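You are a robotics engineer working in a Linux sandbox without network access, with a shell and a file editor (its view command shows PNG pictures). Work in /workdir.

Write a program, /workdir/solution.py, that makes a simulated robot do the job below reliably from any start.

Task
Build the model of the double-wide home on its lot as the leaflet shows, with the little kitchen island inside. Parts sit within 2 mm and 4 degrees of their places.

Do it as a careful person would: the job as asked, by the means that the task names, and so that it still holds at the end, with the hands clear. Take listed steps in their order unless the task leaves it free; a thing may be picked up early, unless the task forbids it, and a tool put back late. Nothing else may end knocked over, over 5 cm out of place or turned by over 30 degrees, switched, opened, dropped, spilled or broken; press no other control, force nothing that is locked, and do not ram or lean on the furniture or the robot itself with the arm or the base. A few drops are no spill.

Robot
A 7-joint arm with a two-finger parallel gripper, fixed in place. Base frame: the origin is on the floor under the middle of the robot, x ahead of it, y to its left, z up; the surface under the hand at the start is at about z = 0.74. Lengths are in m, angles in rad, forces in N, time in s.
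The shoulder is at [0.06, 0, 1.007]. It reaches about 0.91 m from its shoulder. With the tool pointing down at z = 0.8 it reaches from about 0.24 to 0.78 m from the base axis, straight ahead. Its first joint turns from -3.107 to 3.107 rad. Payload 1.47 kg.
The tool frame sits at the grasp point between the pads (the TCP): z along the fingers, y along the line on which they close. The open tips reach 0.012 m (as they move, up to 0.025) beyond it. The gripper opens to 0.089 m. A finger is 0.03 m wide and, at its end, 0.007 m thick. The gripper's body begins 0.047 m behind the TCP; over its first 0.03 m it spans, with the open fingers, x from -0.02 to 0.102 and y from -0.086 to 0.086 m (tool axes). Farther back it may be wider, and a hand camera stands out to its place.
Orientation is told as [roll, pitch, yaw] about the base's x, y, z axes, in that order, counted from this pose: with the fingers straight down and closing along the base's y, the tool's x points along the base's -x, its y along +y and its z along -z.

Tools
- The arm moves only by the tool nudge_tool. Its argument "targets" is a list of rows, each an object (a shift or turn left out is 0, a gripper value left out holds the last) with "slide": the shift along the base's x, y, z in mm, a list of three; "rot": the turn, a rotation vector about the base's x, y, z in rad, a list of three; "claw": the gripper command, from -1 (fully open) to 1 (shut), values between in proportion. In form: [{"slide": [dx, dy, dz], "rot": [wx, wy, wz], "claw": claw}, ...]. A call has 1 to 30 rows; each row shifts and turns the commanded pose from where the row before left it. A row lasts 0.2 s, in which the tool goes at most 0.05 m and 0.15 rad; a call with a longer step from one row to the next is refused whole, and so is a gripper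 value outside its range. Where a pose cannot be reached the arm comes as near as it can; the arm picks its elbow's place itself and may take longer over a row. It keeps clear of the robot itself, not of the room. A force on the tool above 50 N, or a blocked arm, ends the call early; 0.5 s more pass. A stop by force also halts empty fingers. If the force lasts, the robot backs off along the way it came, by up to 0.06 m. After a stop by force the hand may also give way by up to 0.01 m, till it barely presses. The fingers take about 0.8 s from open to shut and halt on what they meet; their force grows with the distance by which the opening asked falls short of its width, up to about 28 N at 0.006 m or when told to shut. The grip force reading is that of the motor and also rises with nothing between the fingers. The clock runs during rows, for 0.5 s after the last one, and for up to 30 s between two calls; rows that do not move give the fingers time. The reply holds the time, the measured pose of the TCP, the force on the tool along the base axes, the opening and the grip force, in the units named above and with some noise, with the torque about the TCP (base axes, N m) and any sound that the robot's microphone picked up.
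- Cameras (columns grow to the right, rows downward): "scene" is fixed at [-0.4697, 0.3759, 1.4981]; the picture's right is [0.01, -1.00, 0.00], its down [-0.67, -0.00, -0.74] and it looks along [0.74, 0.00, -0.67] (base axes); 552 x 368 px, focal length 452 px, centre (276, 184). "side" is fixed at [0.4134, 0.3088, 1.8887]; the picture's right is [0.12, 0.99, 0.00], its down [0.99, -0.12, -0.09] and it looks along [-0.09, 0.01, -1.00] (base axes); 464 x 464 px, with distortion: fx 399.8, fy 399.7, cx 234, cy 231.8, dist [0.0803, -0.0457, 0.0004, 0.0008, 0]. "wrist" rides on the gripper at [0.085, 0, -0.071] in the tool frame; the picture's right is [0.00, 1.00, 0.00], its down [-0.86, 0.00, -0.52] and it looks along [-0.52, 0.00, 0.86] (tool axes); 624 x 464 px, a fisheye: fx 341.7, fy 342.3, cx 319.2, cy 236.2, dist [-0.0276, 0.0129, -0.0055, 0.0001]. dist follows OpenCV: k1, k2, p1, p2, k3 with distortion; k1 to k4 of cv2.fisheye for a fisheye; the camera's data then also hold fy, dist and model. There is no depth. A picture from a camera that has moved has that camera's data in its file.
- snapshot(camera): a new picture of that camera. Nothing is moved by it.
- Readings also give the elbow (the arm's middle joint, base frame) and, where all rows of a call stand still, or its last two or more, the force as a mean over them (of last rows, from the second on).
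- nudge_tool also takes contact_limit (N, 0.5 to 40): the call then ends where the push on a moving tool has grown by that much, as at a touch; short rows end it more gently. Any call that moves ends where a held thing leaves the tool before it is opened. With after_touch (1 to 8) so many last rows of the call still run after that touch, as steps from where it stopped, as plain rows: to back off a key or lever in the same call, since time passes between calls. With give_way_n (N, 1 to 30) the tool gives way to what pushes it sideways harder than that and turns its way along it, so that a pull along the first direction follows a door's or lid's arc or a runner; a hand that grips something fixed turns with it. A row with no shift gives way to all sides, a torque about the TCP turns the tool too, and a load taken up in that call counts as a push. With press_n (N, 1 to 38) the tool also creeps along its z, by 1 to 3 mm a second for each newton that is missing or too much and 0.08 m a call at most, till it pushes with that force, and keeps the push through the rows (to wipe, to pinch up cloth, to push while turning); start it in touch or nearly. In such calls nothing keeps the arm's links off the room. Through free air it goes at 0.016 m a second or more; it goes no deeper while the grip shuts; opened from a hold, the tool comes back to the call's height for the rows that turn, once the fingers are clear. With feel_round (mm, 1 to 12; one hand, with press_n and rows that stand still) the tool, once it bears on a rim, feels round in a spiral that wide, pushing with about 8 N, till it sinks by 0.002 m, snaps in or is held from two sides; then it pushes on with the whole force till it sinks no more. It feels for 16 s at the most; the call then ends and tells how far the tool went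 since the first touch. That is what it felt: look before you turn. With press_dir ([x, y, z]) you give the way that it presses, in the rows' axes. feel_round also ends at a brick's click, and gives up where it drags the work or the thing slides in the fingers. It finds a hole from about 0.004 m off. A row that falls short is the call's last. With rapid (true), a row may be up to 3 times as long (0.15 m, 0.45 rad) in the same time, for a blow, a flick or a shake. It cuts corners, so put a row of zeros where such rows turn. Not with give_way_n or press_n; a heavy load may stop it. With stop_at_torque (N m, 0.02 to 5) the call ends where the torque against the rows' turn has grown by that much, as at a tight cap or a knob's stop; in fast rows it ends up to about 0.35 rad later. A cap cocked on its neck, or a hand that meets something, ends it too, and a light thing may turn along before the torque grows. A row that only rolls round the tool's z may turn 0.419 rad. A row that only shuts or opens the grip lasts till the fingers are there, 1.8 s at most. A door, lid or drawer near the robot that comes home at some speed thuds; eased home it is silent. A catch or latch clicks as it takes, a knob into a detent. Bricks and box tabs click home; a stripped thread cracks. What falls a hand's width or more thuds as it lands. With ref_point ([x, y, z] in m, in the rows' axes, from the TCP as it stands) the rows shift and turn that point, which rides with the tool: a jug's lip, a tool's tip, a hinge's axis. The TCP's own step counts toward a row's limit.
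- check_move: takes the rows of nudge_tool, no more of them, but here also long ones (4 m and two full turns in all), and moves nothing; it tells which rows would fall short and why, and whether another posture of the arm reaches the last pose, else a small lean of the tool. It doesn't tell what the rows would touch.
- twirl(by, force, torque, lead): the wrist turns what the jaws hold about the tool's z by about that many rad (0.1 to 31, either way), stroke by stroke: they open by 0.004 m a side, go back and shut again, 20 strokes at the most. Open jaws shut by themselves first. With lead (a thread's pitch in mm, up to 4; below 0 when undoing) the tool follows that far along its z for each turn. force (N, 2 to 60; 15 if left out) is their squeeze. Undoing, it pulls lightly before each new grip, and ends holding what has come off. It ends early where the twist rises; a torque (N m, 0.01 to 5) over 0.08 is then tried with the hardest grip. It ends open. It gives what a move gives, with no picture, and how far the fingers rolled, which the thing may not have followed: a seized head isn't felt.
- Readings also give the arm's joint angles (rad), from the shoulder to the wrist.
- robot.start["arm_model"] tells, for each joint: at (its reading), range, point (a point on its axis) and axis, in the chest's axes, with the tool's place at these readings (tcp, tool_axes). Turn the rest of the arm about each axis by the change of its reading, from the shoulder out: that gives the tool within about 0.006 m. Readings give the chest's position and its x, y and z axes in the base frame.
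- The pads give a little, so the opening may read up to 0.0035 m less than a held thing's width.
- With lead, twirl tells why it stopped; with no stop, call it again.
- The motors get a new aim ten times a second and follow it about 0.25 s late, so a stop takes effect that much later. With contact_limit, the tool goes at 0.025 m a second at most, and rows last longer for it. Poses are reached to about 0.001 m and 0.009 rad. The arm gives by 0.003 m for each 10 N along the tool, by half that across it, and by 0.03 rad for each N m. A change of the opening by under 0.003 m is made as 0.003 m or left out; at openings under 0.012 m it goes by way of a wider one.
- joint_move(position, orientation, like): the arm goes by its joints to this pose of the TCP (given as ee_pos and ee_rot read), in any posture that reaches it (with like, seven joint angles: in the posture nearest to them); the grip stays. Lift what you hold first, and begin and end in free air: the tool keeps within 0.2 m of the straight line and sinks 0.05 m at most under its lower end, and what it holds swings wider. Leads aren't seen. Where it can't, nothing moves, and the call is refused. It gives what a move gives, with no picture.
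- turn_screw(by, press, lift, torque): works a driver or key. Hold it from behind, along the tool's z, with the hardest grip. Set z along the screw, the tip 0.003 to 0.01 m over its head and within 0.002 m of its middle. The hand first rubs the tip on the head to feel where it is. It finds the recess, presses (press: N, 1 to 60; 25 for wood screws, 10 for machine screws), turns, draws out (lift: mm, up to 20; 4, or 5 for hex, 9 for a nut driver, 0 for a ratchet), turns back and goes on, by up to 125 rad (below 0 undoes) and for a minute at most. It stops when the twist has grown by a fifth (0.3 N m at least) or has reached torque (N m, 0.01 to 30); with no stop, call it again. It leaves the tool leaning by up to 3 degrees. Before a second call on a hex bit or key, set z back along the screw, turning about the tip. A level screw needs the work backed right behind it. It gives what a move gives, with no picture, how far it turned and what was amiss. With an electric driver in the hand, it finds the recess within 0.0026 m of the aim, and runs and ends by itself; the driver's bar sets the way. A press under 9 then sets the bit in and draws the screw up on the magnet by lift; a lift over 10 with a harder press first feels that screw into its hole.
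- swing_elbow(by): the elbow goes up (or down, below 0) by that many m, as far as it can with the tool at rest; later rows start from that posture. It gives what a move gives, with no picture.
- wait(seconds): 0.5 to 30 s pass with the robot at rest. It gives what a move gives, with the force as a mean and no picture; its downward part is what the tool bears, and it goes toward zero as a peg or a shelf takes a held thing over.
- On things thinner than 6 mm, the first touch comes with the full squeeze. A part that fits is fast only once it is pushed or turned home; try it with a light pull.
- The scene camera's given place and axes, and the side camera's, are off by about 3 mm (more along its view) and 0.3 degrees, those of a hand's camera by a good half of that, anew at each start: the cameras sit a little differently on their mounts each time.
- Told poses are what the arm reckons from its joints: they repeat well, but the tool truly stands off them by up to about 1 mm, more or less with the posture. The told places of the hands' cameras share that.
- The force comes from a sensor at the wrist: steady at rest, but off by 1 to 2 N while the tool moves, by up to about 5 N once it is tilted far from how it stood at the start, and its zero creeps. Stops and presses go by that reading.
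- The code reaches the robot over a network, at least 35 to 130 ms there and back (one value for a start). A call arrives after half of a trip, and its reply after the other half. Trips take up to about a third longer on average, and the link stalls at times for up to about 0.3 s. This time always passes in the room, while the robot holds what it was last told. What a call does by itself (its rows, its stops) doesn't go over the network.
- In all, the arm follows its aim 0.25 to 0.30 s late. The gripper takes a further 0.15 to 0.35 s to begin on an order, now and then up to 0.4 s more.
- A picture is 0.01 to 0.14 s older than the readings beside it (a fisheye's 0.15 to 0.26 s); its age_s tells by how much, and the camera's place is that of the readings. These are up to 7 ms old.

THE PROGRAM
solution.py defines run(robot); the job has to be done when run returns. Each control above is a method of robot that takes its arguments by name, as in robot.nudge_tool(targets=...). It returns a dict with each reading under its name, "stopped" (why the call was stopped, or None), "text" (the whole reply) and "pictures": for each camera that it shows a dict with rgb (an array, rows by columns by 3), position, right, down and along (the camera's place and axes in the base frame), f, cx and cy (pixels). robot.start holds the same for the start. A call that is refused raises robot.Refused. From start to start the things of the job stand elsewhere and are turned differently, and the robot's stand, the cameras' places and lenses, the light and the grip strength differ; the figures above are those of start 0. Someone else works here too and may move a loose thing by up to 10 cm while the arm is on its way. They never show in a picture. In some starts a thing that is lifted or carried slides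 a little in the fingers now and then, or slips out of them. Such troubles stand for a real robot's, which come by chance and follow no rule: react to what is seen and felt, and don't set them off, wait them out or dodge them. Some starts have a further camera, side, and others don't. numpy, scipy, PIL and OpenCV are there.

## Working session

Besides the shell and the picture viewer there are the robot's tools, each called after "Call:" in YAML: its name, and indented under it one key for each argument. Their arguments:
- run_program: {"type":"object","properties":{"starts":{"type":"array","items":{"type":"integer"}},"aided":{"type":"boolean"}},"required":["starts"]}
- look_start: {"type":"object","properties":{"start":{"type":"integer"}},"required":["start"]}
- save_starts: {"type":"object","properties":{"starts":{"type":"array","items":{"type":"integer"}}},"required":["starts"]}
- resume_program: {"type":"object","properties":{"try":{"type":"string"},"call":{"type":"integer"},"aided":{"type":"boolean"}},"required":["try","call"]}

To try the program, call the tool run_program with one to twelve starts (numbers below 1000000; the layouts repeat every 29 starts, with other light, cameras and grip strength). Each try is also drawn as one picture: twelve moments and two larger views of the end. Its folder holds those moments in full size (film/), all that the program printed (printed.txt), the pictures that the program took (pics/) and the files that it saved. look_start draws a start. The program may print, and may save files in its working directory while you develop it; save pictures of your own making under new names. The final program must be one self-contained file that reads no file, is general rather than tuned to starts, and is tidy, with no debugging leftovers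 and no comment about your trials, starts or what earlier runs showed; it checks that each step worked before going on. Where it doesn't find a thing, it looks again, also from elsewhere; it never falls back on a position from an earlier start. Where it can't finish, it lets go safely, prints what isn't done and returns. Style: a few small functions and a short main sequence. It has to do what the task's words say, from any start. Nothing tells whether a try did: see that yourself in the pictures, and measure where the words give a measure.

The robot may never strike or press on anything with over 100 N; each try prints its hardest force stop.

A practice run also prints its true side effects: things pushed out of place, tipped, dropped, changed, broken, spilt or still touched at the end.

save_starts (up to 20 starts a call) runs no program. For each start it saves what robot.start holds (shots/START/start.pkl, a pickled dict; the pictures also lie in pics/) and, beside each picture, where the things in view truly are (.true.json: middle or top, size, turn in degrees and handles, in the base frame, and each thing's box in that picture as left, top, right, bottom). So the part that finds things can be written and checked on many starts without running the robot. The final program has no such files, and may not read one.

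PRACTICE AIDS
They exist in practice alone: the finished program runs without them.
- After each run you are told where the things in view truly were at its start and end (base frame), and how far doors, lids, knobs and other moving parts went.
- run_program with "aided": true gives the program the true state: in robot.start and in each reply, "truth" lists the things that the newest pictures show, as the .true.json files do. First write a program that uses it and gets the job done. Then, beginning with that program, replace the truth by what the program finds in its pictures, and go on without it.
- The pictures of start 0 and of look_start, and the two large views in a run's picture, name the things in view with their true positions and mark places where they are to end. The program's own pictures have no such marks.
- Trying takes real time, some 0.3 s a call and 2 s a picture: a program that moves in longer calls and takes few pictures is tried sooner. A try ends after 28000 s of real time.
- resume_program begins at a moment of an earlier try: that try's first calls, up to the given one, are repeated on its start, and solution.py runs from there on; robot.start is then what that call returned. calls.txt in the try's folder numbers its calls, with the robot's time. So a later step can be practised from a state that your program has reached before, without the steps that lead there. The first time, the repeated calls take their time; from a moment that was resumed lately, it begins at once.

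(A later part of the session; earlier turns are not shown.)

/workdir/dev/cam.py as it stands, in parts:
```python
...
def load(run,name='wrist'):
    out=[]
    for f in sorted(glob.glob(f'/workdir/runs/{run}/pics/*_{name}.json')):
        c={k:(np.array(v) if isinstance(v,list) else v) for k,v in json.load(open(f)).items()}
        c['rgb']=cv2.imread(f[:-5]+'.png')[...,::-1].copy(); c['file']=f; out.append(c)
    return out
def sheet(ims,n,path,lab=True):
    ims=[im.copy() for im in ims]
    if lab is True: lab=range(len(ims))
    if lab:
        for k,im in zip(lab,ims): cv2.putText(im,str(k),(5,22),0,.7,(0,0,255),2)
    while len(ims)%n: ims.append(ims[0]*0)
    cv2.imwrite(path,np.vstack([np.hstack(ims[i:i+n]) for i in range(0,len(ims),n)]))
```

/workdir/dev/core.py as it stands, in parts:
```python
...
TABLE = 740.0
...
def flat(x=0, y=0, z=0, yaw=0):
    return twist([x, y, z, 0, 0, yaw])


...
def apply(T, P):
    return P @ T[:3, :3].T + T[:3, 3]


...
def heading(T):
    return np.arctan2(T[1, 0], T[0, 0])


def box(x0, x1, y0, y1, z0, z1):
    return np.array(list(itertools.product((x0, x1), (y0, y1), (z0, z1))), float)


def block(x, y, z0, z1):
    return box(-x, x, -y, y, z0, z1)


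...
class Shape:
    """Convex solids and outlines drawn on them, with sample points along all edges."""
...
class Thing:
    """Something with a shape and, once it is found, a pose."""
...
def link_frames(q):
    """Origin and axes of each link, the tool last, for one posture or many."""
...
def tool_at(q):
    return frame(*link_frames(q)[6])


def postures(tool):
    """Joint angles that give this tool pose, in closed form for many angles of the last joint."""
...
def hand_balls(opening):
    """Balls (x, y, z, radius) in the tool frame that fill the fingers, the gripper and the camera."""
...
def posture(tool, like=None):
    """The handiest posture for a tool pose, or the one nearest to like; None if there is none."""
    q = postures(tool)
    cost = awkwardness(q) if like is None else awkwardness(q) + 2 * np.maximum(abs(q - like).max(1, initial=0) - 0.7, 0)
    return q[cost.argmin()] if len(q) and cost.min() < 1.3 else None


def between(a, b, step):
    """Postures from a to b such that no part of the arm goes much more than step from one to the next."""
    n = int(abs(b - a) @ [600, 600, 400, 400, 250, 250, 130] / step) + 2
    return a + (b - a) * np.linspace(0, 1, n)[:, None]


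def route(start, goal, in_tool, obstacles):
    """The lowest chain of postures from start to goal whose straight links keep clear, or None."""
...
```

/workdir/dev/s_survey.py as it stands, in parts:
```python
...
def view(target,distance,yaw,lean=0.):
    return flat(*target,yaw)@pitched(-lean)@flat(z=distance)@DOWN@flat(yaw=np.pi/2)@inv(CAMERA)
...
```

```bash
cd /workdir; cat src/20_kit.py src/40_arm.py; cat dev/s_survey.py; cat dev/build.py
```

```text
# ---------------------------------------------------------------- the kit
# A part's frame has its origin in the middle of its underside and x along its length.

LAWN = 12.0


def peg(x, y, z0, z1, r):
    return lathe(x, y, (z0, r), (z1 - 0.45 * r, r), (z1, 0.55 * r))


def lot_shape():
    pegs = [peg(x, y, LAWN, 30, 2.9) for x in (-70, 70) for y in (12.25, 67.75)] + [peg(-106, -66, LAWN, 20, 2.9)]
    pegs += [peg(x + side * apart, y, LAWN, 19.7, 2.0) for side in (-1, 1)
             for x, apart, y in ((30, 12, -36.75), (30, 9, -64.5), (-45.5, 13, -86))]
    concrete = outline(LAWN + 0.2, (104, 98.75), (-104, 98.75), (-104, -19.25), (-2, -19.25), (-2, -60.3), (14, -60.3),
                       (14, -107.5), (46, -107.5), (46, -60.3), (62, -60.3), (62, -19.25), (104, -19.25))
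    driveway = outline(LAWN + 0.2, (111.8, -107.5), (141.8, -107.5), (141.8, 59.5), (111.8, 59.5))
    return Shape([block(145, 107.5, 0, LAWN)] + pegs, [concrete, driveway], step=3)


def leaflet_shape():
    board = bar(-210, 210, (-47, 0), (-44, 0), (47, 299), (44, 300))
    return Shape([board], step=8)


def chassis_shape():
    rails = [box(-98, 98, 18 * side, 23 * side, 0, 12) for side in (-1, 1)]
    bars = [box(x0, x1, -18, 18, 0, 12) for x0, x1 in ((-98, -94), (-78, -62), (-6, 6), (62, 78), (94, 98))]
    return Shape(rails + bars, [ring(x, 0, 12, 3.35) for x in (-70, 70)])


def section_shape(doorway, fittings):
    """The doorway, from one x to another, is in the marriage wall at +y."""
    walls = [box(-100, 100, -27.4, -24.4, 5, 40), box(-100, doorway[0], 24.4, 27.4, 5, 40),
             box(doorway[1], 100, 24.4, 27.4, 5, 40)]
    walls += [box(x0, x1, -24.4, 24.4, 5, top) for x0, x1, top in ((-100, -97, 40), (-2, 2, 33), (97, 100, 40))]
    return Shape([block(100, 27.4, 0, 5)] + walls + fittings, [ring(x, 0, 5, 3.35) for x in (-70, 70)])


def roof_shape(x, y, top, outlines=()):
    """The high edge is at +y, and the cooler or chimney measures 2x by 2y."""
    plug = np.vstack([block(96.5, 24, 3.3, 6), block(94.3, 21.8, 0, 0)])
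    slope = bar(-101, 101, (-31, 6), (-31, 9.8), (21.5, 22.8), (21.5, 6))
    gables = [bar(101 * side, 104 * side, (-31, 6), (-31, 9.8), (27.5, 24.2), (27.5, 6)) for side in (-1, 1)]
    return Shape([plug, slope, box(-101, 101, 21.5, 27.5, 6, 8), box(-x, x, -6 - y, y - 6, 12, top)] + gables, outlines)


def ridge_shape():
    keel = bar(-100.3, 100.3, (-5.6, 14.3), (5.6, 14.3), (-5.6, 3), (5.6, 3), (-3.4, 0), (3.4, 0))
    return Shape([keel, bar(-100.3, 100.3, (-9, 14.3), (9, 14.3), (-9, 22), (9, 22), (0, 25))])


def island_shape():
    return Shape([block(16.9, 5.9, 0, 12), block(17.9, 6.3, 12, 12.8)], step=1)


def stairway_shape():
    steps = [box(-15, 15, y0, y1, 0, top) for y0, y1, top in ((0.1, 11.9, 12), (-5.9, 0.1, 8), (-11.9, -5.9, 4))]
    return Shape(steps, [ring(x, 5.1, 12, 2.5) for x in (-9, 9)], step=1.5)


def porch_shape():
    holes = [(x, y) for x in (-24, 24) for y in (-12, 12)] + [(-12, 0), (12, 0)]
    return Shape([block(28.9, 19.95, 0, 16)], [ring(x, y, 16, 2.4) for x, y in holes], step=1.5)


def canopy_shape():
    posts = [lathe(x, y, (0, 1.25), (1, 2.1), (47.5, 2.1)) for x in (-24, 24) for y in (-12, 12)]
    return Shape([block(27.7, 15.25, 47.5, 56)] + posts, step=1.5)


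def sign_shape():
    label = np.array([(-20.2, -2.8, 10.3), (20.2, -2.8, 10.3), (20.2, -2.8, 27.4), (-20.2, -2.8, 27.4)])
    return Shape([block(21, 7, 0, 8.5), block(21, 2.8, 8.5, 36)], [label, label * [-1, -1, 1]], step=1.5)


def tree_shape():
    crown = lathe(0, 0, (23.3, 15.8), (26, 18), (49, 18), (65, 11.8), (76, 0.8))
    return Shape([lathe(0, 0, (0, 16), (10, 16)), lathe(0, 0, (10, 4.5), (23.3, 4.5)), crown])


class Thing:
    """Something with a shape and, once it is found, a pose."""

    def __init__(self, name, shape, pose=None):
        self.name, self.shape, self.pose = name, shape, pose


SHAPES = {'model lot': lot_shape(), 'model leaflet': leaflet_shape(), 'model chassis': chassis_shape(),
          'grey model section': section_shape((12, 75), [box(4, 60, -24.4, -15.4, 5, 17.1)]),
          'cream model section': section_shape((-75, -12), [peg(x, 0, 5, 10, 1.8) for x in (-50, -30)]),
          'cooler roof': roof_shape(9, 8, 31), 'chimney roof': roof_shape(7, 7, 36, [outline(36, (-4, -10), (4, -10), (4, -2), (-4, -2))]),
          'ridge cap': ridge_shape(), 'model island': island_shape(), 'model stairway': stairway_shape(), 'model porch': porch_shape(),
          'porch canopy': canopy_shape(), 'yard sign': sign_shape(), 'model tree': tree_shape()}
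# ---------------------------------------------------------------- the arm

SHOULDER = np.array([60.0, 0.0, 1007.0])
LINKS = [(0, 0, 0), (-90, 0, 0), (90, 0, 293), (90, 52.5, 0), (90, 77.5, 342.5), (90, 0, 0), (-90, 76, 247)]
JOINT_LOW = np.array([-3.0, -1.98, -3.0, 0.0, -3.0, -1.6, -3.0])
JOINT_HIGH = np.array([3.0, 2.0, 3.0, 3.1, 3.0, 3.05, 3.0])
DOWN = np.diag([-1.0, 1.0, -1.0, 1.0])
WIDEST = 88.8


def about(axis, angle):
    """Rotation matrices about x (0) or z (2), for one angle or many."""
    c, s = np.cos(angle), np.sin(angle)
    o, l = 0 * c, 0 * c + 1
    rows = [l, o, o, o, c, -s, o, s, c] if axis == 0 else [c, -s, o, s, c, o, o, o, l]
    return np.stack(rows, -1).reshape(*np.shape(angle), 3, 3)


def link_frames(q):
    """Origin and axes of each link, the tool last, for one posture or many."""
    p, R, frames = SHOULDER, np.eye(3), []
    for i, (turn, a, d) in enumerate(LINKS):
        p = p + R[..., 0] * a
        R = R @ about(0, np.radians(turn)) @ about(2, np.pi - q[..., i] if i == 3 else q[..., i])
        p = p + R[..., 2] * d
        frames.append((p, R))
    return frames


def tool_at(q):
    return frame(*link_frames(q)[6])


def postures(tool):
    """Joint angles that give this tool pose, in closed form for many angles of the last joint."""
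    q7 = np.tile(np.linspace(-2.99, 2.99, 300), 2)
    square = about(0, np.pi / 2)
    R6 = tool[:3, :3] @ about(2, -q7) @ square
    v = np.einsum('nji,nj->ni', R6, SHOULDER - tool[:3, 3] + 247 * tool[:3, 2] + 76 * R6[:, :, 0])
    upper, fore = np.hypot(52.5, 293), np.hypot(77.5, 342.5)
    with np.errstate(invalid='ignore'):
        q4 = np.arccos((upper ** 2 + fore ** 2 - (v * v).sum(1)) / (2 * upper * fore))
        q4 -= np.arctan2(52.5, 293) + np.arctan2(77.5, 342.5)
        v5 = (about(2, -q4) @ [-52.5, -293, 0] - [77.5, -342.5, 0]) @ square
        q6 = np.arcsin(v5[:, 2] / np.hypot(v[:, 0], v[:, 1]))
    q6 = np.r_[q6[:300], np.pi - q6[300:]] - np.arctan2(v[:, 1], v[:, 0])
    R56 = square @ about(2, q6)
    u = np.einsum('nij,nj->ni', R56, v)
    q5 = np.arctan2(v5[:, 1], v5[:, 0]) - np.arctan2(u[:, 1], u[:, 0])
    R3 = R6 @ np.swapaxes(square @ about(2, q4) @ square @ about(2, q5) @ R56, 1, 2)
    q1, q3 = np.arctan2(R3[:, 1, 2], R3[:, 0, 2]), np.arctan2(R3[:, 2, 1], -R3[:, 2, 0])
    q2 = np.arccos(np.clip(R3[:, 2, 2], -1, 1))
    q = np.vstack([np.stack([q1 + k * np.pi, q2 * (1 - 2 * k), q3 + k * np.pi, np.pi - q4, q5, q6, q7], 1) for k in (0, 1)])
    q = (q + np.pi) % (2 * np.pi) - np.pi
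    return q[((q > JOINT_LOW) & (q < JOINT_HIGH)).all(1)]


def awkwardness(q):
    """Zero for an arm that lies in one upright plane with its joints far from their ends."""
    return (abs(q[..., 2]) + 0.4 * abs(q[..., 4]) + 2 * np.maximum(abs(q[..., 6]) - 2.85, 0)
            + 3 * np.maximum(abs(q[..., 3] - 1.65) - 1.25, 0))


def tip(opening):
    """How far the finger tips reach beyond the tool frame."""
    return np.sqrt(55 ** 2 - (opening / 2 - 9) ** 2) - 29.9


def hand_balls(opening):
    """Balls (x, y, z, radius) in the tool frame that fill the fingers, the gripper and the camera."""
    half, end = opening / 2, tip(opening)
    finger = [(x, half + r, end - up, r) for up, r in ((3, 3.5), (9, 4.4), (17, 5.2), (26, 6.2), (36, 7.2))
              for x in np.linspace(r - 15.5, 15.5 - r, 5)]
    finger += [(x, half + 12, end - 48, 12) for x in (-7, 7)] + [(0, half + 17, end - 66, 19), (0, half + 37, end - 66, 14)]
    pairs = [(x, side * y, z, r) for x, y, z, r in finger + [(0, 24, -102, 34), (0, 12, -135, 40)] for side in (-1, 1)]
    middle = [(88, 0, -76, 20), (55, 0, -92, 16), (-44, 0, -108, 28), (0, 0, -180, 45), (0, 0, -240, 55)]
    return np.array(pairs + middle)


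def hand_shape(opening):
    """What may hide things from the wrist camera, in the tool frame."""
    y, z = opening / 2, tip(opening)
    solids = [box(-38, 38, -52, 52, -150, -62)]
    for side in (1, -1):
        solids.append(bar(-16, 16, (y, z), (y + 8, z), (y, z - 42), (y + 20, z - 42)) * [1, side, 1])
        solids.append(bar(-19, 19, (y + 2, z - 36), (y + 20, z - 36), (y + 36, z - 58), (y + 30, z - 72),
                          (10, -90), (10, -70)) * [1, side, 1])
    return [Solid(corners) for corners in solids]


def arm_balls(q, in_tool):
    """The balls of the hand and the forearm in the base frame, for many postures."""
    frames = link_frames(q)
    (elbow, _), (wrist, _), (p, R) = frames[3], frames[5], frames[6]
    hand = p[:, None] + in_tool[:, :3] @ np.swapaxes(R, 1, 2)
    forearm = elbow[:, None] + (wrist - elbow)[:, None] * np.linspace(0, 1, 6)[:, None]
    return np.concatenate([hand, forearm], 1), np.r_[in_tool[:, 3], [75] * 6]


def room(q, in_tool, obstacles):
    """How far the arm, with these balls at its tool, keeps from the obstacles in each posture."""
    centres, radii = arm_balls(np.atleast_2d(q), in_tool)
    radii = np.broadcast_to(radii, centres.shape[:2])
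    gap = np.full(radii.shape, 30.0)
    for thing in obstacles:
        P = apply(inv(thing.pose), centres)
        near = np.maximum(thing.shape.low - P, P - thing.shape.high).max(-1) < radii + 30
        if near.any():
            gap[near] = np.minimum(gap[near], thing.shape.distance(P[near]) - radii[near])
    return gap.min(1)


def posture(tool, like=None):
    """The handiest posture for a tool pose, or the one nearest to like; None if there is none."""
    q = postures(tool)
    cost = awkwardness(q) if like is None else awkwardness(q) + 2 * np.maximum(abs(q - like).max(1, initial=0) - 0.7, 0)
    return q[cost.argmin()] if len(q) and cost.min() < 1.3 else None


def between(a, b, step):
    """Postures from a to b such that no part of the arm goes much more than step from one to the next."""
    n = int(abs(b - a) @ [600, 600, 400, 400, 250, 250, 130] / step) + 2
    return a + (b - a) * np.linspace(0, 1, n)[:, None]


def route(start, goal, in_tool, obstacles):
    """The lowest chain of postures from start to goal whose straight links keep clear, or None."""
    stops = [start, goal]
    for q in (start, goal):
        tool = tool_at(q)
        inward = unit(np.r_[SHOULDER[:2] - tool[:2, 3], 0])
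        for up, back in itertools.product((0, 30, 70, 140, 260), (0, 70, 150, 250)):
            stops.append(posture(frame(inward * back + [0, 0, up]) @ tool, q) if up or back else None)
    stops = np.array([q for q in stops if q is not None])
    places, gaps = link_frames(stops)[6][0], room(stops, in_tool, obstacles)
    margin = min(12, *(gaps[:2] - 1))
    queue, done = [(0.0, 0.0, [0])], set()
    while queue:
        _, cost, path = heapq.heappop(queue)
        here = path[-1]
        if here in done or len(path) > 1 and room(between(*stops[path[-2:]], 12), in_tool, obstacles).min() < margin:
            continue
        if here == 1:
            return stops[path]
        done.add(here)
        for k in np.flatnonzero(gaps > margin):
            more = cost + 40 + norm(places[k] - places[here]) + 2 * abs(places[k, 2] - places[here, 2])
            heapq.heappush(queue, (more + norm(places[k] - places[1]), more, path + [k]))
    return None


class Arm:
    """The robot's controls in mm and poses, with the latest readings."""

    def __init__(self, robot):
        self.robot = robot
        self.note(robot.start)

    def note(self, reply):
        turn = Rotation.from_euler('xyz', reply['ee_rot']).as_matrix()
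        self.tool = frame(1000 * np.array(reply['ee_pos']), turn) @ DOWN
        self.q = np.array(reply['joint angles'])
        self.opening = 1000 * reply['opening']
        self.stopped = reply.get('stopped')

    def swing(self, q):
        """Goes by the joints to this posture."""
        tool = tool_at(q)
        angles = Rotation.from_matrix((tool @ DOWN)[:3, :3]).as_euler('xyz')
        self.note(self.robot.joint_move(position=(tool[:3, 3] / 1000).tolist(), orientation=angles.tolist(), like=q.tolist()))

    def slide(self, goal, step=25.0, **limits):
        """Goes straight to this tool pose, by rows of at most step."""
        shift = goal[:3, 3] - self.tool[:3, 3]
        turn = Rotation.from_matrix(goal[:3, :3] @ self.tool[:3, :3].T).as_rotvec()
        n = int(np.clip(np.ceil(max(norm(shift) / step, norm(turn) / 0.1)), 1, 30))
        self.note(self.robot.nudge_tool(targets=[{'slide': (shift / n).tolist(), 'rot': (turn / n).tolist()}] * n, **limits))

    def rise(self, height, step=25.0, **limits):
        self.slide(flat(z=height) @ self.tool, step, **limits)

    def grip(self, opening):
        self.note(self.robot.nudge_tool(targets=[{'claw': float(np.clip(1 - 2 * opening / WIDEST, -1, 1))}]))

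    def picture(self):
        return self.robot.snapshot(camera='wrist')['pictures']['wrist']
import pickle,time
CAMERA=frame([85,0,-70.3],Rotation.from_matrix(np.array([[0,1,0],[-.8557,0,-.5175],[-.5175,0,.8557]]).T).as_matrix())
def view(target,distance,yaw,lean=0.):
    return flat(*target,yaw)@pitched(-lean)@flat(z=distance)@DOWN@flat(yaw=np.pi/2)@inv(CAMERA)
def run(robot):
    a=Arm(robot); log=[]; T={}
    def snap(tag):
        r=robot.snapshot(camera='wrist'); log.append(dict(tag=tag,cam=r['pictures']['wrist'],tool=a.tool,opening=a.opening,q=a.q,truth=r.get('truth'))); pickle.dump(log,open('log.pkl','wb'))
        for t in r['truth']: T[t['name']]=t
    def tp(t): return flat(t['centre'][0]*1000,t['centre'][1]*1000,TABLE,np.radians(t['yaw']))
    def go(tool,obs):
        q=posture(tool)
        if q is None: print('no q'); return False
        if room(q,hand_balls(a.opening),obs)[0]<10: print('blocked'); return False
        r=route(a.q,q,hand_balls(a.opening),obs)
        if r is None: print('no route'); return False
        for u,v in zip(r,r[1:]):
            n=int(abs(v-u).max()/2)+1
            for k in range(n): a.swing(u+(v-u)*(k+1)/n)
        if a.stopped: print(a.stopped)
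        return True
    for t in robot.start['truth']: T[t['name']]=t
    unknown=[Thing('',Shape([block(2000,2000,0,310)],step=1000),flat(z=TABLE))]
    if a.tool[2,3]<1100: a.rise(1100-a.tool[2,3])
    az=.4; go(view([60+350*np.cos(az),350*np.sin(az),TABLE],470,az+np.pi,.15),unknown); snap('high')
    lot=tp(T['model lot']); W=lot if lot[:2,1]@lot[:2,3]>0 else lot@flat(yaw=np.pi); h=heading(W)
    obs=[Thing('',Shape([block(2000,2000,0,100)],step=1000),flat(z=TABLE)),Thing('',Shape([block(215,50,0,305),box(-2000,2000,110,500,0,1000)],step=1000),tp(T['model leaflet']))]
    for yaw,lean in((-1.57,.5),(0.,.3),(3.14,.3),(-1.57,0)):
        if go(view(apply(W,np.array([0,0,0.])),270,h+yaw+np.pi*(1 if abs(lean-.5)<.01 else 0),lean),obs): snap('calib')
    for x,y in((-250,40),(-440,60),(250,40),(410,60)):
        p=apply(W,np.array([x,y,0.]))
        if go(view(p,290,h-np.pi/2),obs): snap('survey')
import glob,sys
src='\n\n'.join(open(f).read() for f in sorted(glob.glob('/workdir/src/*.py')))
open('/workdir/dev/core.py','w').write(src)
if len(sys.argv)>1:
    open('/workdir/solution.py','w').write(src+('' if sys.argv[1]=='final' else '\n\n'+open('/workdir/dev/'+sys.argv[1]).read()))
```

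```bash
cd /workdir; cat dev/vis.py dev/cam.py dev/tr.py
```

```text
import numpy as np, cv2, itertools
from scipy.spatial import ConvexHull
from scipy.spatial.transform import Rotation as Rot
def frame(p=(0,0,0),R=np.eye(3)):
    T=np.eye(4); T[:3,:3]=R; T[:3,3]=p; return T
def twist(v): return frame(v[:3],Rot.from_rotvec(v[3:6]).as_matrix())
def flat(x,y,z=0,yaw=0): return twist([x,y,z,0,0,yaw])
def apply(T,P): return P@T[:3,:3].T+T[:3,3]
inv=np.linalg.inv
def unit(v): return v/(np.linalg.norm(v,axis=-1,keepdims=True)+1e-12)
def box(x0,x1,y0,y1,z0,z1): return np.array(list(itertools.product((x0,x1),(y0,y1),(z0,z1))),float)
def ring(x,y,z,r,n=20):
    a=np.arange(n)*2*np.pi/n; return np.stack([x+r*np.cos(a),y+r*np.sin(a),z+0*a],1)
def lathe(x,y,*zr): return np.vstack([ring(x,y,z,r) for z,r in zr])
def bar(x0,x1,*yz): return np.array([(x,y,z) for x in(x0,x1) for y,z in yz],float)
def patch(x0,x1,y0,y1,z): return np.array([(x0,y0,z),(x1,y0,z),(x1,y1,z),(x0,y1,z)],float)
class Solid:
    def __init__(s,V):
        h=ConvexHull(V); s.V=V; s.planes=h.equations[np.unique(h.equations.round(4)+0.,axis=0,return_index=True)[1]]
        s.edges=[]
        for f,(tri,nb) in enumerate(zip(h.simplices,h.neighbors)):
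            for k in range(3):
                a,b=h.equations[f,:3],h.equations[nb[k],:3]
                if nb[k]>f and a@b<.9995: s.edges.append((tri[k-1],tri[k-2],a,b))
    def depth(s,P): return -(P@s.planes[:,:3].T+s.planes[:,3]).max(-1)
    def hides(s,P,eye,slack=.15):
        d=eye-P; a=P@s.planes[:,:3].T+s.planes[:,3]+slack; b=d@s.planes[:,:3].T
        t=-a/np.where(np.abs(b)<1e-9,1e-9,b)
        return np.where(b<0,t,0).max(1).clip(0)<np.where(b>=0,t,1).min(1).clip(None,1)
class Shape:
    def __init__(s,solids,marks=(),step=2.):
        s.solids=[Solid(V) for V in solids]; s.V=np.vstack([*solids,*marks]); rows=[]; o=0
        for S in s.solids:
            rows+=[(o+i,o+j,a,b) for i,j,a,b in S.edges]; o+=len(S.V)
        for M in marks:
            n=unit(np.cross(M[1]-M[0],M[2]-M[1])); rows+=[(o+i,o+(i+1)%len(M),n,n) for i in range(len(M))]; o+=len(M)
        out=[]
        for i,j,a,b in rows:
            n=max(1,round(np.linalg.norm(s.V[i]-s.V[j])/step)); out+=[(i,j,(k+.5)/n,*a,*b) for k in range(n)]
        out=np.array(out); s.i,s.j,s.t=out[:,0].astype(int),out[:,1].astype(int),out[:,2:3]; s.a,s.b=out[:,3:6],out[:,6:]
        P=s.points(s.V); c=(s.a*s.b).sum(1,keepdims=True); u,v=unit(s.a-c*s.b),unit(s.b-c*s.a)
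        fill=[np.any([S.depth(P+.2*d)>0 for S in s.solids],0) for d in(u-v*0+-.5*s.b,v-.5*s.a,unit(s.a+s.b))]
        n=np.sum(fill,0); keep=(c[:,0]>.9999)|(n==0)|(n==2)
        s.concave=(n==2)[keep]
        for k in 'ijtab': setattr(s,k,getattr(s,k)[keep])
        s.P=s.points(s.V); s.D=unit(s.V[s.j]-s.V[s.i]); c=(s.a*s.b).sum(1); s.smooth=(c>.9)&(c<.9999)
    def points(s,V): return V[s.i]*(1-s.t)+V[s.j]*s.t
    def hides(s,P,eye,slack=.15): return np.any([S.hides(P,eye,slack) for S in s.solids],0)
    def seen(s,eye):
        d=unit(eye-s.P); a,b=(d*s.a).sum(1),(d*s.b).sum(1)
        ok=np.where(s.smooth,a*b<0,(np.maximum(a,b)>.05)|s.concave)
        ok[ok]=~s.hides(s.P[ok],eye); return ok
def finger_tip(w): return 59.1+np.sqrt(55**2-(w/2-9)**2)+61-150
def hand(w):
    t=finger_tip(w); y=w/2; out=[]
    for s in(-1,1):
        out.append(bar(-16,16,(s*y,t),(s*(y+8),t),(s*y,t-42),(s*(y+20),t-42)))
        out.append(bar(-19,19,(s*(y+2),t-36),(s*(y+20),t-36),(s*(y+36),t-58),(s*(y+30),t-72),(s*10,-90),(s*10,-70)))
    out.append(box(-38,38,-52,52,-150,-62))
    return [Solid(V) for V in out]
class Pic:
    def __init__(s,c,read=None):
        s.c=c; s.T=frame(np.array(c['position'])*1000,np.stack([c['right'],c['down'],c['along']],1)); s.T[:3,:3]=Rot.from_matrix(s.T[:3,:3]).as_matrix()
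        s.img=c['rgb'].astype(np.float32); s.w=read['opening']*1000 if read else 88.8; s.hand=hand(s.w)
    def project(s,P):
        c=s.c; x,y,z=P[...,0],P[...,1],P[...,2]; r=np.hypot(x,y)+1e-9; th=np.arctan2(r,z); k=c['dist']; t2=th*th
        g=th*(1+t2*(k[0]+t2*(k[1]+t2*(k[2]+t2*k[3]))))/r
        return np.stack([c['cx']+c['f']*x*g,c['cy']+c['fy']*y*g],-1)
    def sample(s,uv):
        uv=uv.astype(np.float32); f=uv.reshape(len(uv),-1,2)
        return cv2.remap(s.img,f,None,cv2.INTER_CUBIC,borderMode=cv2.BORDER_REPLICATE).reshape(*uv.shape[:-1],3)
MOUNT=frame([85,0,-70.3],np.array([[0,1,0],[-.8557,0,-.5175],[-.5175,0,.8557]]).T)
def visible(pic,sh,C,others=()):
    "C: part -> camera"
    ok=sh.seen(inv(C)[:3,3]); Q=apply(C,sh.P); uv=pic.project(Q)
    ok&=(uv[:,0]>8)&(uv[:,0]<615)&(uv[:,1]>8)&(uv[:,1]<420)&(np.hypot(uv[:,0]-319,uv[:,1]-236)<345)
    for S in pic.hand: ok[ok]=~S.hides(apply(MOUNT,Q[ok]),MOUNT[:3,3],-2.5)
    for o,Co in others: ok[ok]=~o.hides(apply(inv(Co),Q[ok]),inv(Co)[:3,3],-.0)
    return np.flatnonzero(ok)
def match(pic,P,D,reach):
    uv=pic.project(P); t=unit(pic.project(P+.1*D)-uv); n=t[:,::-1]*[1,-1]
    o=np.arange(-reach-1.5,reach+1.6,.5)
    g=pic.sample(uv[:,None,None]+o[:,None,None]*n[:,None,None]+np.array([-1.5,0,1.5])[:,None]*t[:,None,None]).mean(2)
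    m=np.linalg.norm(g[:,2:]-g[:,:-2],axis=2); o=o[1:-1]
    pk=(m[:,1:-1]>=m[:,:-2])&(m[:,1:-1]>m[:,2:])
    k=(pk*m[:,1:-1]*np.exp(-.5*(o[1:-1]/(.6*reach))**2)).argmax(1)+1; r=np.arange(len(k))
    a,b,c=m[r,k-1],m[r,k],m[r,k+1]
    off=o[k]+.25*(a-c)/np.minimum(a-2*b+c,-1e-6); b=b*pk[r,k-1]
    return uv+n*np.clip(off,-reach-1,reach+1)[:,None],n,b*b/(b*b+36)
import numpy as np, cv2
def project(c,P):
    P=np.asarray(P,float); d=P-c['position']
    x=d@c['right']; y=d@c['down']; z=d@c['along']
    m=c.get('model')
    if m=='fisheye':
        r=np.hypot(x,y)+1e-12; th=np.arctan2(r,z); k=c['dist']; t2=th*th
        s=th*(1+t2*(k[0]+t2*(k[1]+t2*(k[2]+t2*k[3]))))/r
        return np.stack([c['cx']+c['f']*x*s,c['cy']+c['fy']*y*s],-1)
    x=x/z;y=y/z
    if m=='radial':
        k1,k2,p1,p2,k3=c['dist']; r2=x*x+y*y; g=1+r2*(k1+r2*(k2+r2*k3))
        x,y=x*g+2*p1*x*y+p2*(r2+2*x*x),y*g+p1*(r2+2*y*y)+2*p2*x*y
    return np.stack([c['cx']+c['f']*x,c['cy']+c.get('fy',c['f'])*y],-1)
def warp(c,o,u,v,W,H,res,interp=cv2.INTER_CUBIC):
    i,j=np.meshgrid((np.arange(W)-(W-1)/2)*res,(np.arange(H)-(H-1)/2)*res)
    P=np.asarray(o)+i[...,None]*np.asarray(u)+j[...,None]*np.asarray(v)
    q=project(c,P).astype(np.float32)
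    return cv2.remap(c['rgb'],q[...,0],q[...,1],interp)[...,::-1].copy()
def bright(im,g=0.7):
    im=im.astype(np.float32); im/=np.percentile(im,99.5); return (np.clip(im,0,1)**g*255).astype(np.uint8)
import glob,json
def load(run,name='wrist'):
    out=[]
    for f in sorted(glob.glob(f'/workdir/runs/{run}/pics/*_{name}.json')):
        c={k:(np.array(v) if isinstance(v,list) else v) for k,v in json.load(open(f)).items()}
        c['rgb']=cv2.imread(f[:-5]+'.png')[...,::-1].copy(); c['file']=f; out.append(c)
    return out
def sheet(ims,n,path,lab=True):
    ims=[im.copy() for im in ims]
    if lab is True: lab=range(len(ims))
    if lab:
        for k,im in zip(lab,ims): cv2.putText(im,str(k),(5,22),0,.7,(0,0,255),2)
    while len(ims)%n: ims.append(ims[0]*0)
    cv2.imwrite(path,np.vstack([np.hstack(ims[i:i+n]) for i in range(0,len(ims),n)]))
import pickle,json,glob,cv2,numpy as np,collections
def truth(s):
    th={}
    for f in glob.glob(f'shots/{s}/pics/*.true.json'):
        for t in [q for q in json.load(open(f))['things'] if 'yaw' in q]: th[(t['name'],tuple(t['centre']))]=t
    return list(th.values())
if __name__=='__main__':
  by=collections.defaultdict(list)
  for s in range(29):
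    th=truth(s)
    lot=[t for t in th if t['name']=='model lot'][0]
    a=np.radians(lot['yaw']);
    if s==12: a-=np.pi
    R=np.array([[np.cos(a),np.sin(a)],[-np.sin(a),np.cos(a)]])
    for t in th:
        p=R@(np.array(t['centre'][:2])-lot['centre'][:2])
        by[t['name']].append((s,np.round(p*1000).astype(int).tolist(),int((t['yaw']-np.degrees(a)+180)%360-180),t['tilt'],t['size'],round(np.hypot(t['centre'][0]-.06,t['centre'][1]),2), {k:v for k,v in t.items() if k not in('name','centre','size','yaw','tilt','foot_top_z','box')}))
  for n,l in by.items():
    print(n,len(l),set(tuple(x[4]) for x in l),set(x[3] for x in l),l[0][6])
    print('   ',' '.join(f"{x[0]}:{x[1][0]},{x[1][1]},{x[2]}" for x in l))
    print('   reach',min(x[5] for x in l),max(x[5] for x in l))
```

```bash
cd /workdir; cat runs/010_start33/calls.txt runs/010_start33/printed.txt | cut -c1-600; echo; cat runs/010_start30/calls.txt runs/010_start30/printed.txt | cut -c1-500; ls view start0/pics; python3 -c "
import pickle
L=pickle.load(open('runs/010_start29/log.pkl','rb'))
for l in L: print(l['tag'],l['cam']['position'],l['q'].round(2),len(l['truth']))
print(L[1]['cam'].keys()); print({k:v for k,v in L[1]['cam'].items() if k!='rgb'})
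for t in L[0]['truth']: print(t)
"
```

```text
1 1.2 s nudge_tool
Traceback (most recent call last):
  File "solution.py", line 461, in run
    az=.4; go(view([60+350*np.cos(az),350*np.sin(az),TABLE],470,az+np.pi,.15),unknown); snap('high')
           ~~^^^^^^^^^^^^^^^^^^^^^^^^^^^^^^^^^^^^^^^^^^^^^^^^^^^^^^^^^^^^^^^^^^^^^^^^^
  File "solution.py", line 455, in go
    for k in range(n): a.swing(u+(v-u)*(k+1)/n)
                       ~~~~~~~^^^^^^^^^^^^^^^^^
  File "solution.py", line 418, in swing
    self.note(self.robot.joint_move(position=(tool[:3, 3] / 1000).tolist(), orientation=angles.tolist(), like=q.tolist()))
              ~~~~~~~~~~~~~~~~~~~~~^^^^^^^^^^^^^^^^^^^^^^^^^^^^^^^^^^^^^^^^^^^^^^^^^^^^^^^^^^^^^^^^^^^^^^^^^^^^^^^^^^^^^^
Refused: it found no way there; nothing moved

1 0.8 s nudge_tool
2 3.0 s joint_move
3 5.2 s joint_move
4 5.3 s snapshot
5 7.7 s joint_move
6 10.0 s joint_move
7 10.1 s snapshot
8 12.7 s joint_move
9 15.3 s joint_move
10 17.9 s joint_move
11 18.0 s snapshot
12 20.9 s joint_move
13 23.7 s joint_move
14 23.8 s snapshot
15 25.0 s joint_move
16 27.0 s joint_move
17 29.0 s joint_move
18 29.0 s snapshot
19 31.9 s joint_move
20 32.0 s snapshot
21 34.4 s joint_move
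22 34.5 s snapshot
23 36.4 s joint_move
24 39.0 s joint_move
Traceback (most recent call last):
  File "solution.py", line 468, in run
    if go(view(p,290,h-np.pi/2),obs): snap('survey')
       ~~^^^^^^^^^^^^^^^^^^^^^^^^^^^
  File "solution.py", line 455, in go
    for k in range(n): a.swing(u+(v-u)*(k+1)/n)
                       ~~~~~~~^^^^^^^^^^^^^^^^^
  File "solution.py", line 418, in swing
    self.note(self.robot.joint_move(position=(tool[:3, 3] / 1000).tolist(), orientation=angles.tolist(), like=q.tolist()))
              ~~~~~~~~~~~~~~~~~~~~~^^^^^^^^^^^^^^^^^^^^^^^^^^^^^^^^^^^^^^^^^^^^^^^^^^^^^^^^^^^^^^^^^^^^^^^^^^^^^^^^^^^^^^
Refused: it found no way there; nothing moved
start0/pics:
000_scene.json
000_scene.png
000_side.json
000_side.png
000_wrist.json
000_wrist.png

view:
a.png
b.png
leaf0.png
leaf1.png
leaf10.png
leaf11.png
leaf12.png
leaf2.png
leaf3.png
leaf4.png
leaf5.png
leaf6.png
leaf7.png
leaf8.png
leaf9.png
ov_scene_0.png
ov_scene_12.png
ov_scene_18.png
ov_scene_24.png
ov_scene_6.png
ov_side_0.png
ov_side_12.png
ov_side_18.png
ov_side_24.png
ov_side_6.png
ov_wrist_0.png
ov_wrist_12.png
ov_wrist_18.png
ov_wrist_24.png
ov_wrist_6.png
high [0.4466 0.1635 1.2044] [ 0.38 -0.69  0.02  2.37  0.01  1.07 -0.01] 16
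calib [0.2626 0.1851 0.977 ] [ 0.22 -0.3   0.52  2.5   0.18  0.96  2.98] 16
calib [0.3004 0.3332 0.9978] [ 0.62 -0.12  0.05  2.36  0.31  0.96 -1.86] 16
calib [0.411  0.2178 0.9977] [ 0.72 -0.13  0.11  2.37 -0.29  0.94  1.81] 16
calib [0.3552 0.2754 1.0102] [ 0.76 -0.55 -0.02  2.97  0.02  0.17 -0.04] 16
survey [0.211  0.4834 1.0295] [ 1.33 -0.15  0.03  2.48 -0.73  0.44  1.19] 16
survey [0.0915 0.6339 1.0301] [ 1.66  0.31  0.    1.9  -0.68  0.7   1.37] 16
survey [0.5581 0.1239 1.03  ] [ 0.2  -0.12 -0.05  2.45  0.73  0.46 -1.22] 16
survey [0.6837 0.0222 1.0302] [-0.12  0.27  0.01  1.95  0.68  0.68 -1.36] 16
dict_keys(['position', 'right', 'down', 'along', 'f', 'cx', 'cy', 'fy', 'dist', 'model', 'age_s', 'rgb'])
{'position': array([0.2626, 0.1851, 0.977 ]), 'right': array([-0.6976,  0.7165, -0.0015]), 'down': array([0.628 , 0.6124, 0.48  ]), 'along': array([ 0.3449,  0.3339, -0.8773]), 'f': 341.7, 'cx': 319.2, 'cy': 236.2, 'fy': 342.3, 'dist': array([-0.0276,  0.0129, -0.0055,  0.0001]), 'model': 'fisheye', 'age_s': 0.24}
{'name': 'model lot', 'centre': [0.356, 0.276, 0.755], 'size': [0.29, 0.215, 0.03], 'yaw': -46.0, 'tilt': 0, 'foot_top_z': [0.74, 0.77]}
{'name': 'model chassis', 'centre': [0.207, 0.416, 0.746], 'size': [0.196, 0.046, 0.012], 'yaw': 52.0, 'tilt': 0, 'foot_top_z': [0.74, 0.752]}
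{'name': 'model chassis', 'centre': [0.149, 0.473, 0.746], 'size': [0.196, 0.046, 0.012], 'yaw': 43.0, 'tilt': 0, 'foot_top_z': [0.74, 0.752]}
{'name': 'cream model section', 'centre': [0.085, 0.517, 0.76], 'size': [0.2, 0.055, 0.04], 'yaw': 48.0, 'tilt': 0, 'foot_top_z': [0.74, 0.78]}
{'name': 'grey model section', 'centre': [0.033, 0.588, 0.76], 'size': [0.2, 0.055, 0.04], 'yaw': 46.0, 'tilt': 0, 'foot_top_z': [0.74, 0.78]}
{'name': 'model island', 'centre': [0.157, 0.751, 0.746], 'size': [0.036, 0.013, 0.013], 'yaw': -103.0, 'tilt': 0, 'foot_top_z': [0.74, 0.753]}
{'name': 'cooler roof', 'centre': [0.498, 0.121, 0.755], 'size': [0.208, 0.059, 0.031], 'yaw': 50.0, 'tilt': 0, 'foot_top_z': [0.74, 0.771]}
{'name': 'chimney roof', 'centre': [0.565, 0.048, 0.758], 'size': [0.208, 0.059, 0.036], 'yaw': 50.0, 'tilt': 0, 'foot_top_z': [0.74, 0.776]}
{'name': 'ridge cap', 'centre': [0.604, -0.025, 0.752], 'size': [0.201, 0.018, 0.025], 'yaw': -126.0, 'tilt': 0, 'foot_top_z': [0.74, 0.765]}
{'name': 'model porch', 'centre': [0.223, 0.629, 0.748], 'size': [0.058, 0.04, 0.016], 'yaw': -48.0, 'tilt': 0, 'foot_top_z': [0.74, 0.756]}
{'name': 'model stairway', 'centre': [0.159, 0.681, 0.746], 'size': [0.03, 0.024, 0.012], 'yaw': 89.0, 'tilt': 0, 'foot_top_z': [0.74, 0.752]}
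{'name': 'porch canopy', 'centre': [0.632, 0.237, 0.768], 'size': [0.056, 0.031, 0.056], 'yaw': -134.0, 'tilt': 0, 'foot_top_z': [0.74, 0.796]}
{'name': 'model tree', 'centre': [0.721, 0.117, 0.778], 'size': [0.036, 0.036, 0.076], 'yaw': -33.0, 'tilt': 0, 'foot_top_z': [0.74, 0.816]}
{'name': 'yard sign', 'centre': [0.68, 0.196, 0.758], 'size': [0.042, 0.014, 0.036], 'yaw': -106.0, 'tilt': 0, 'foot_top_z': [0.74, 0.776]}
{'name': 'model leaflet', 'centre': [0.443, 0.441, 0.89], 'size': [0.42, 0.095, 0.3], 'yaw': -44.0, 'tilt': 0, 'foot_top_z': [0.74, 1.04]}
{'name': 'wide window', 'centre': [0.535, 0.535, 1.085], 'handles': [[0.512, 0.512, 0.786]], 'moves': 'slides', 'axis': [0.0, 0.0, 1.0], 'now': -0.0, 'shut_open': [0.0, 0.3]}
```

```bash
cd /workdir; python3 -c "
import pickle,sys
sys.path.insert(0,'dev')
from cam import *
L=pickle.load(open('runs/010_start29/log.pkl','rb'))
sheet([l['cam']['rgb'][...,::-1] for l in L],3,'view/s29.png')
"
```

```text
(no output)
```

View /workdir/view/s29.png

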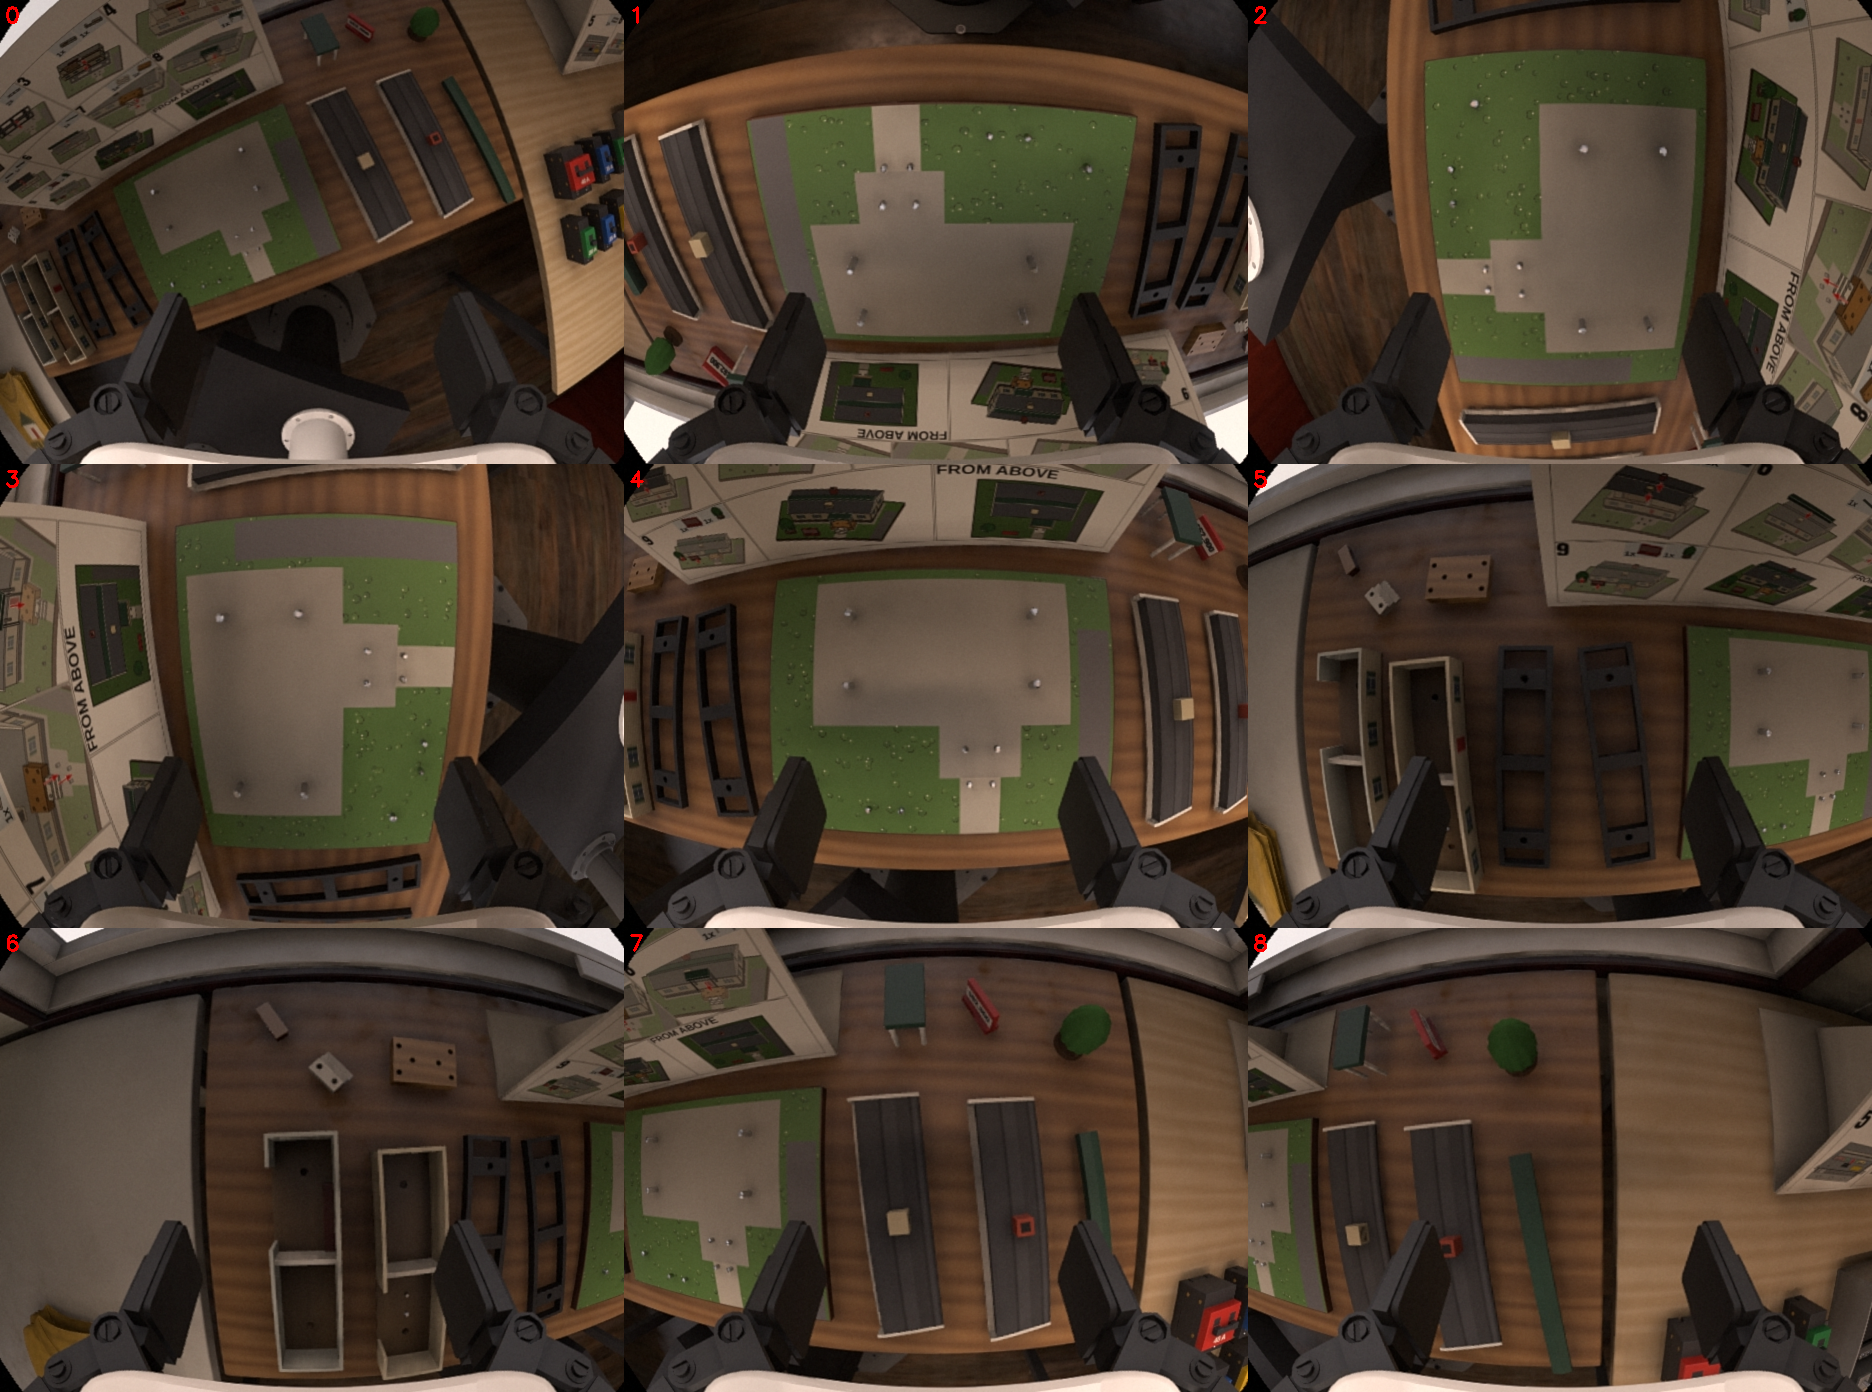

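```bash
cd /workdir; cat > dev/t4.py <<'E'
import sys,pickle; sys.path.insert(0,'dev')
from core import *
from tr import truth
exec(open('dev/s_survey.py').read())
np.set_printoptions(precision=2,suppress=True,linewidth=150)
def show(u,v):
    Q=between(u,v,12); P=link_frames(Q)[6][0]; a,b=P[0],P[-1]
    t=np.clip((P-a)@(b-a)/((b-a)@(b-a)),0,1); d=norm(P-a-t[:,None]*(b-a),axis=1)
    print(u,'->',v,'\n  a',a,'b',b,'dev',d.max().round(),'sink',(min(a[2],b[2])-P[:,2].min()).round(), 'elbow',link_frames(v)[3][0])
S=pickle.load(open('shots/33/start.pkl','rb')); q=np.array(S['joint angles']); tool=tool_at(q)
q=posture(flat(z=1100-tool[2,3])@tool,q); print(S['joint angles'],q)
Q=postures(flat(z=1100-tool[2,3])@tool); q=Q[abs(Q-S['joint angles']).max(1).argmin()]
unknown=[Thing('',Shape([block(2000,2000,0,310)],step=1000),flat(z=TABLE))]
az=.4; g=posture(view([60+350*np.cos(az),350*np.sin(az),TABLE],470,az+np.pi,.15))
r=route(q,g,hand_balls(88),unknown)
for u,v in zip(r,r[1:]):
    n=int(abs(v-u).max()/2)+1
    for k in range(n): show(u+(v-u)*k/n,u+(v-u)*(k+1)/n)
print()
L=pickle.load(open('runs/010_start30/log.pkl','rb')); T={t['name']:t for l in L for t in l['truth']}
def tp(t): return flat(t['centre'][0]*1000,t['centre'][1]*1000,TABLE,np.radians(t['yaw']))
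W=tp(T['model lot']); h=heading(W); print(W[:3,3],h)
obs=[Thing('',Shape([block(2000,2000,0,100)],step=1000),flat(z=TABLE)),Thing('',Shape([block(215,50,0,305),box(-2000,2000,110,500,0,1000)],step=1000),tp(T['model leaflet']))]
g=posture(view(apply(W,np.array([250,40,0.])),290,h-np.pi/2))
r=route(L[-1]['q'],g,hand_balls(88),obs)
for u,v in zip(r,r[1:]):
    n=int(abs(v-u).max()/2)+1
    for k in range(n): show(u+(v-u)*k/n,u+(v-u)*(k+1)/n)
E
python3 dev/t4.py
```

```text
[-1.663, -0.82, 1.068, 2.042, 0.688, 1.573, 2.367] [-0.98 -0.33  0.68  1.91  0.2   1.5   2.79]
[-1.6  -0.67  1.01  1.88  0.55  1.65  2.47] -> [-0.61 -0.68  0.51  2.12  0.28  1.36  1.23] 
  a [ 458.6   -64.31 1100.  ] b [ 425.15   36.19 1139.99] dev 5.0 sink 0.0 elbow [ -46.97  106.16 1263.7 ]
[-0.61 -0.68  0.51  2.12  0.28  1.36  1.23] -> [ 0.38 -0.69  0.01  2.37  0.01  1.07 -0.01] 
  a [ 425.15   36.19 1139.99] b [ 399.62  143.59 1107.18] dev 8.0 sink 0.0 elbow [ -74.99  -53.58 1266.83]

[351. -64. 740.] -1.4486232791552935
[ 1.14 -0.15 -0.03  2.44 -0.77  0.68  1.56] -> [ 1.11 -0.39  0.03  2.67 -0.73  0.7   1.55] 
  a [321.51 374.8  925.68] b [281.46 317.39 925.68] dev 2.0 sink 0.0 elbow [  29.92  -56.34 1297.74]
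[ 1.11 -0.39  0.03  2.67 -0.73  0.7   1.55] -> [ 0.02 -0.57  0.02  2.78 -0.03  0.8  -0.02] 
  a [281.46 317.39 925.68] b [375.98   5.84 906.61] dev 39.0 sink 0.0 elbow [ -54.35   -0.64 1281.83]
[ 0.02 -0.57  0.02  2.78 -0.03  0.8  -0.02] -> [-1.08 -0.75  0.01  2.89  0.67  0.9  -1.59] 
  a [375.98   5.84 906.61] b [ 276.81 -207.88  925.86] dev 16.0 sink 0.0 elbow [ -16.01  142.2  1257.21]
[-1.08 -0.75  0.01  2.89  0.67  0.9  -1.59] -> [-0.88 -0.16 -0.04  2.44  0.75  0.71 -1.59] 
  a [ 276.81 -207.88  925.86] b [ 385.09 -311.69  925.86] dev 13.0 sink 0.0 elbow [  62.44   -6.15 1304.59]
```

```bash
cd /workdir; ls runs/010_start33 runs/010_start33/film shots/33/pics; python3 -c "
import cv2,glob,numpy as np
a=cv2.imread('start0/pics/000_side.png'); b=cv2.imread('shots/33/pics/000_scene.png'); 
f=sorted(glob.glob('runs/010_start33/film/*'))
c=cv2.imread(f[-1]); print(a.shape,b.shape,c.shape,f)
H=600
r=lambda im: cv2.resize(im,(int(im.shape[1]*H/im.shape[0]),H))
cv2.imwrite('view/a.png',np.hstack([r(a),r(c)]))
"
```

```text
runs/010_start33:
calls.txt
film
film.png
pics
printed.txt
solution.py

runs/010_start33/film:
00_0s.png
01_0s.png
02_0s.png
03_0s.png
04_0s.png
05_0s.png
06_1s.png
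07_1s.png
08_1s.png
09_1s.png
10_1s.png
11_1s.png

shots/33/pics:
000_scene.json
000_scene.png
000_scene.true.json
000_side.json
000_side.png
000_side.true.json
000_wrist.json
000_wrist.png
000_wrist.true.json
(464, 464, 3) (368, 552, 3) (400, 640, 3) ['runs/010_start33/film/00_0s.png', 'runs/010_start33/film/01_0s.png', 'runs/010_start33/film/02_0s.png', 'runs/010_start33/film/03_0s.png', 'runs/010_start33/film/04_0s.png', 'runs/010_start33/film/05_0s.png', 'runs/010_start33/film/06_1s.png', 'runs/010_start33/film/07_1s.png', 'runs/010_start33/film/08_1s.png', 'runs/010_start33/film/09_1s.png', 'runs/010_start33/film/10_1s.png', 'runs/010_start33/film/11_1s.png']
```

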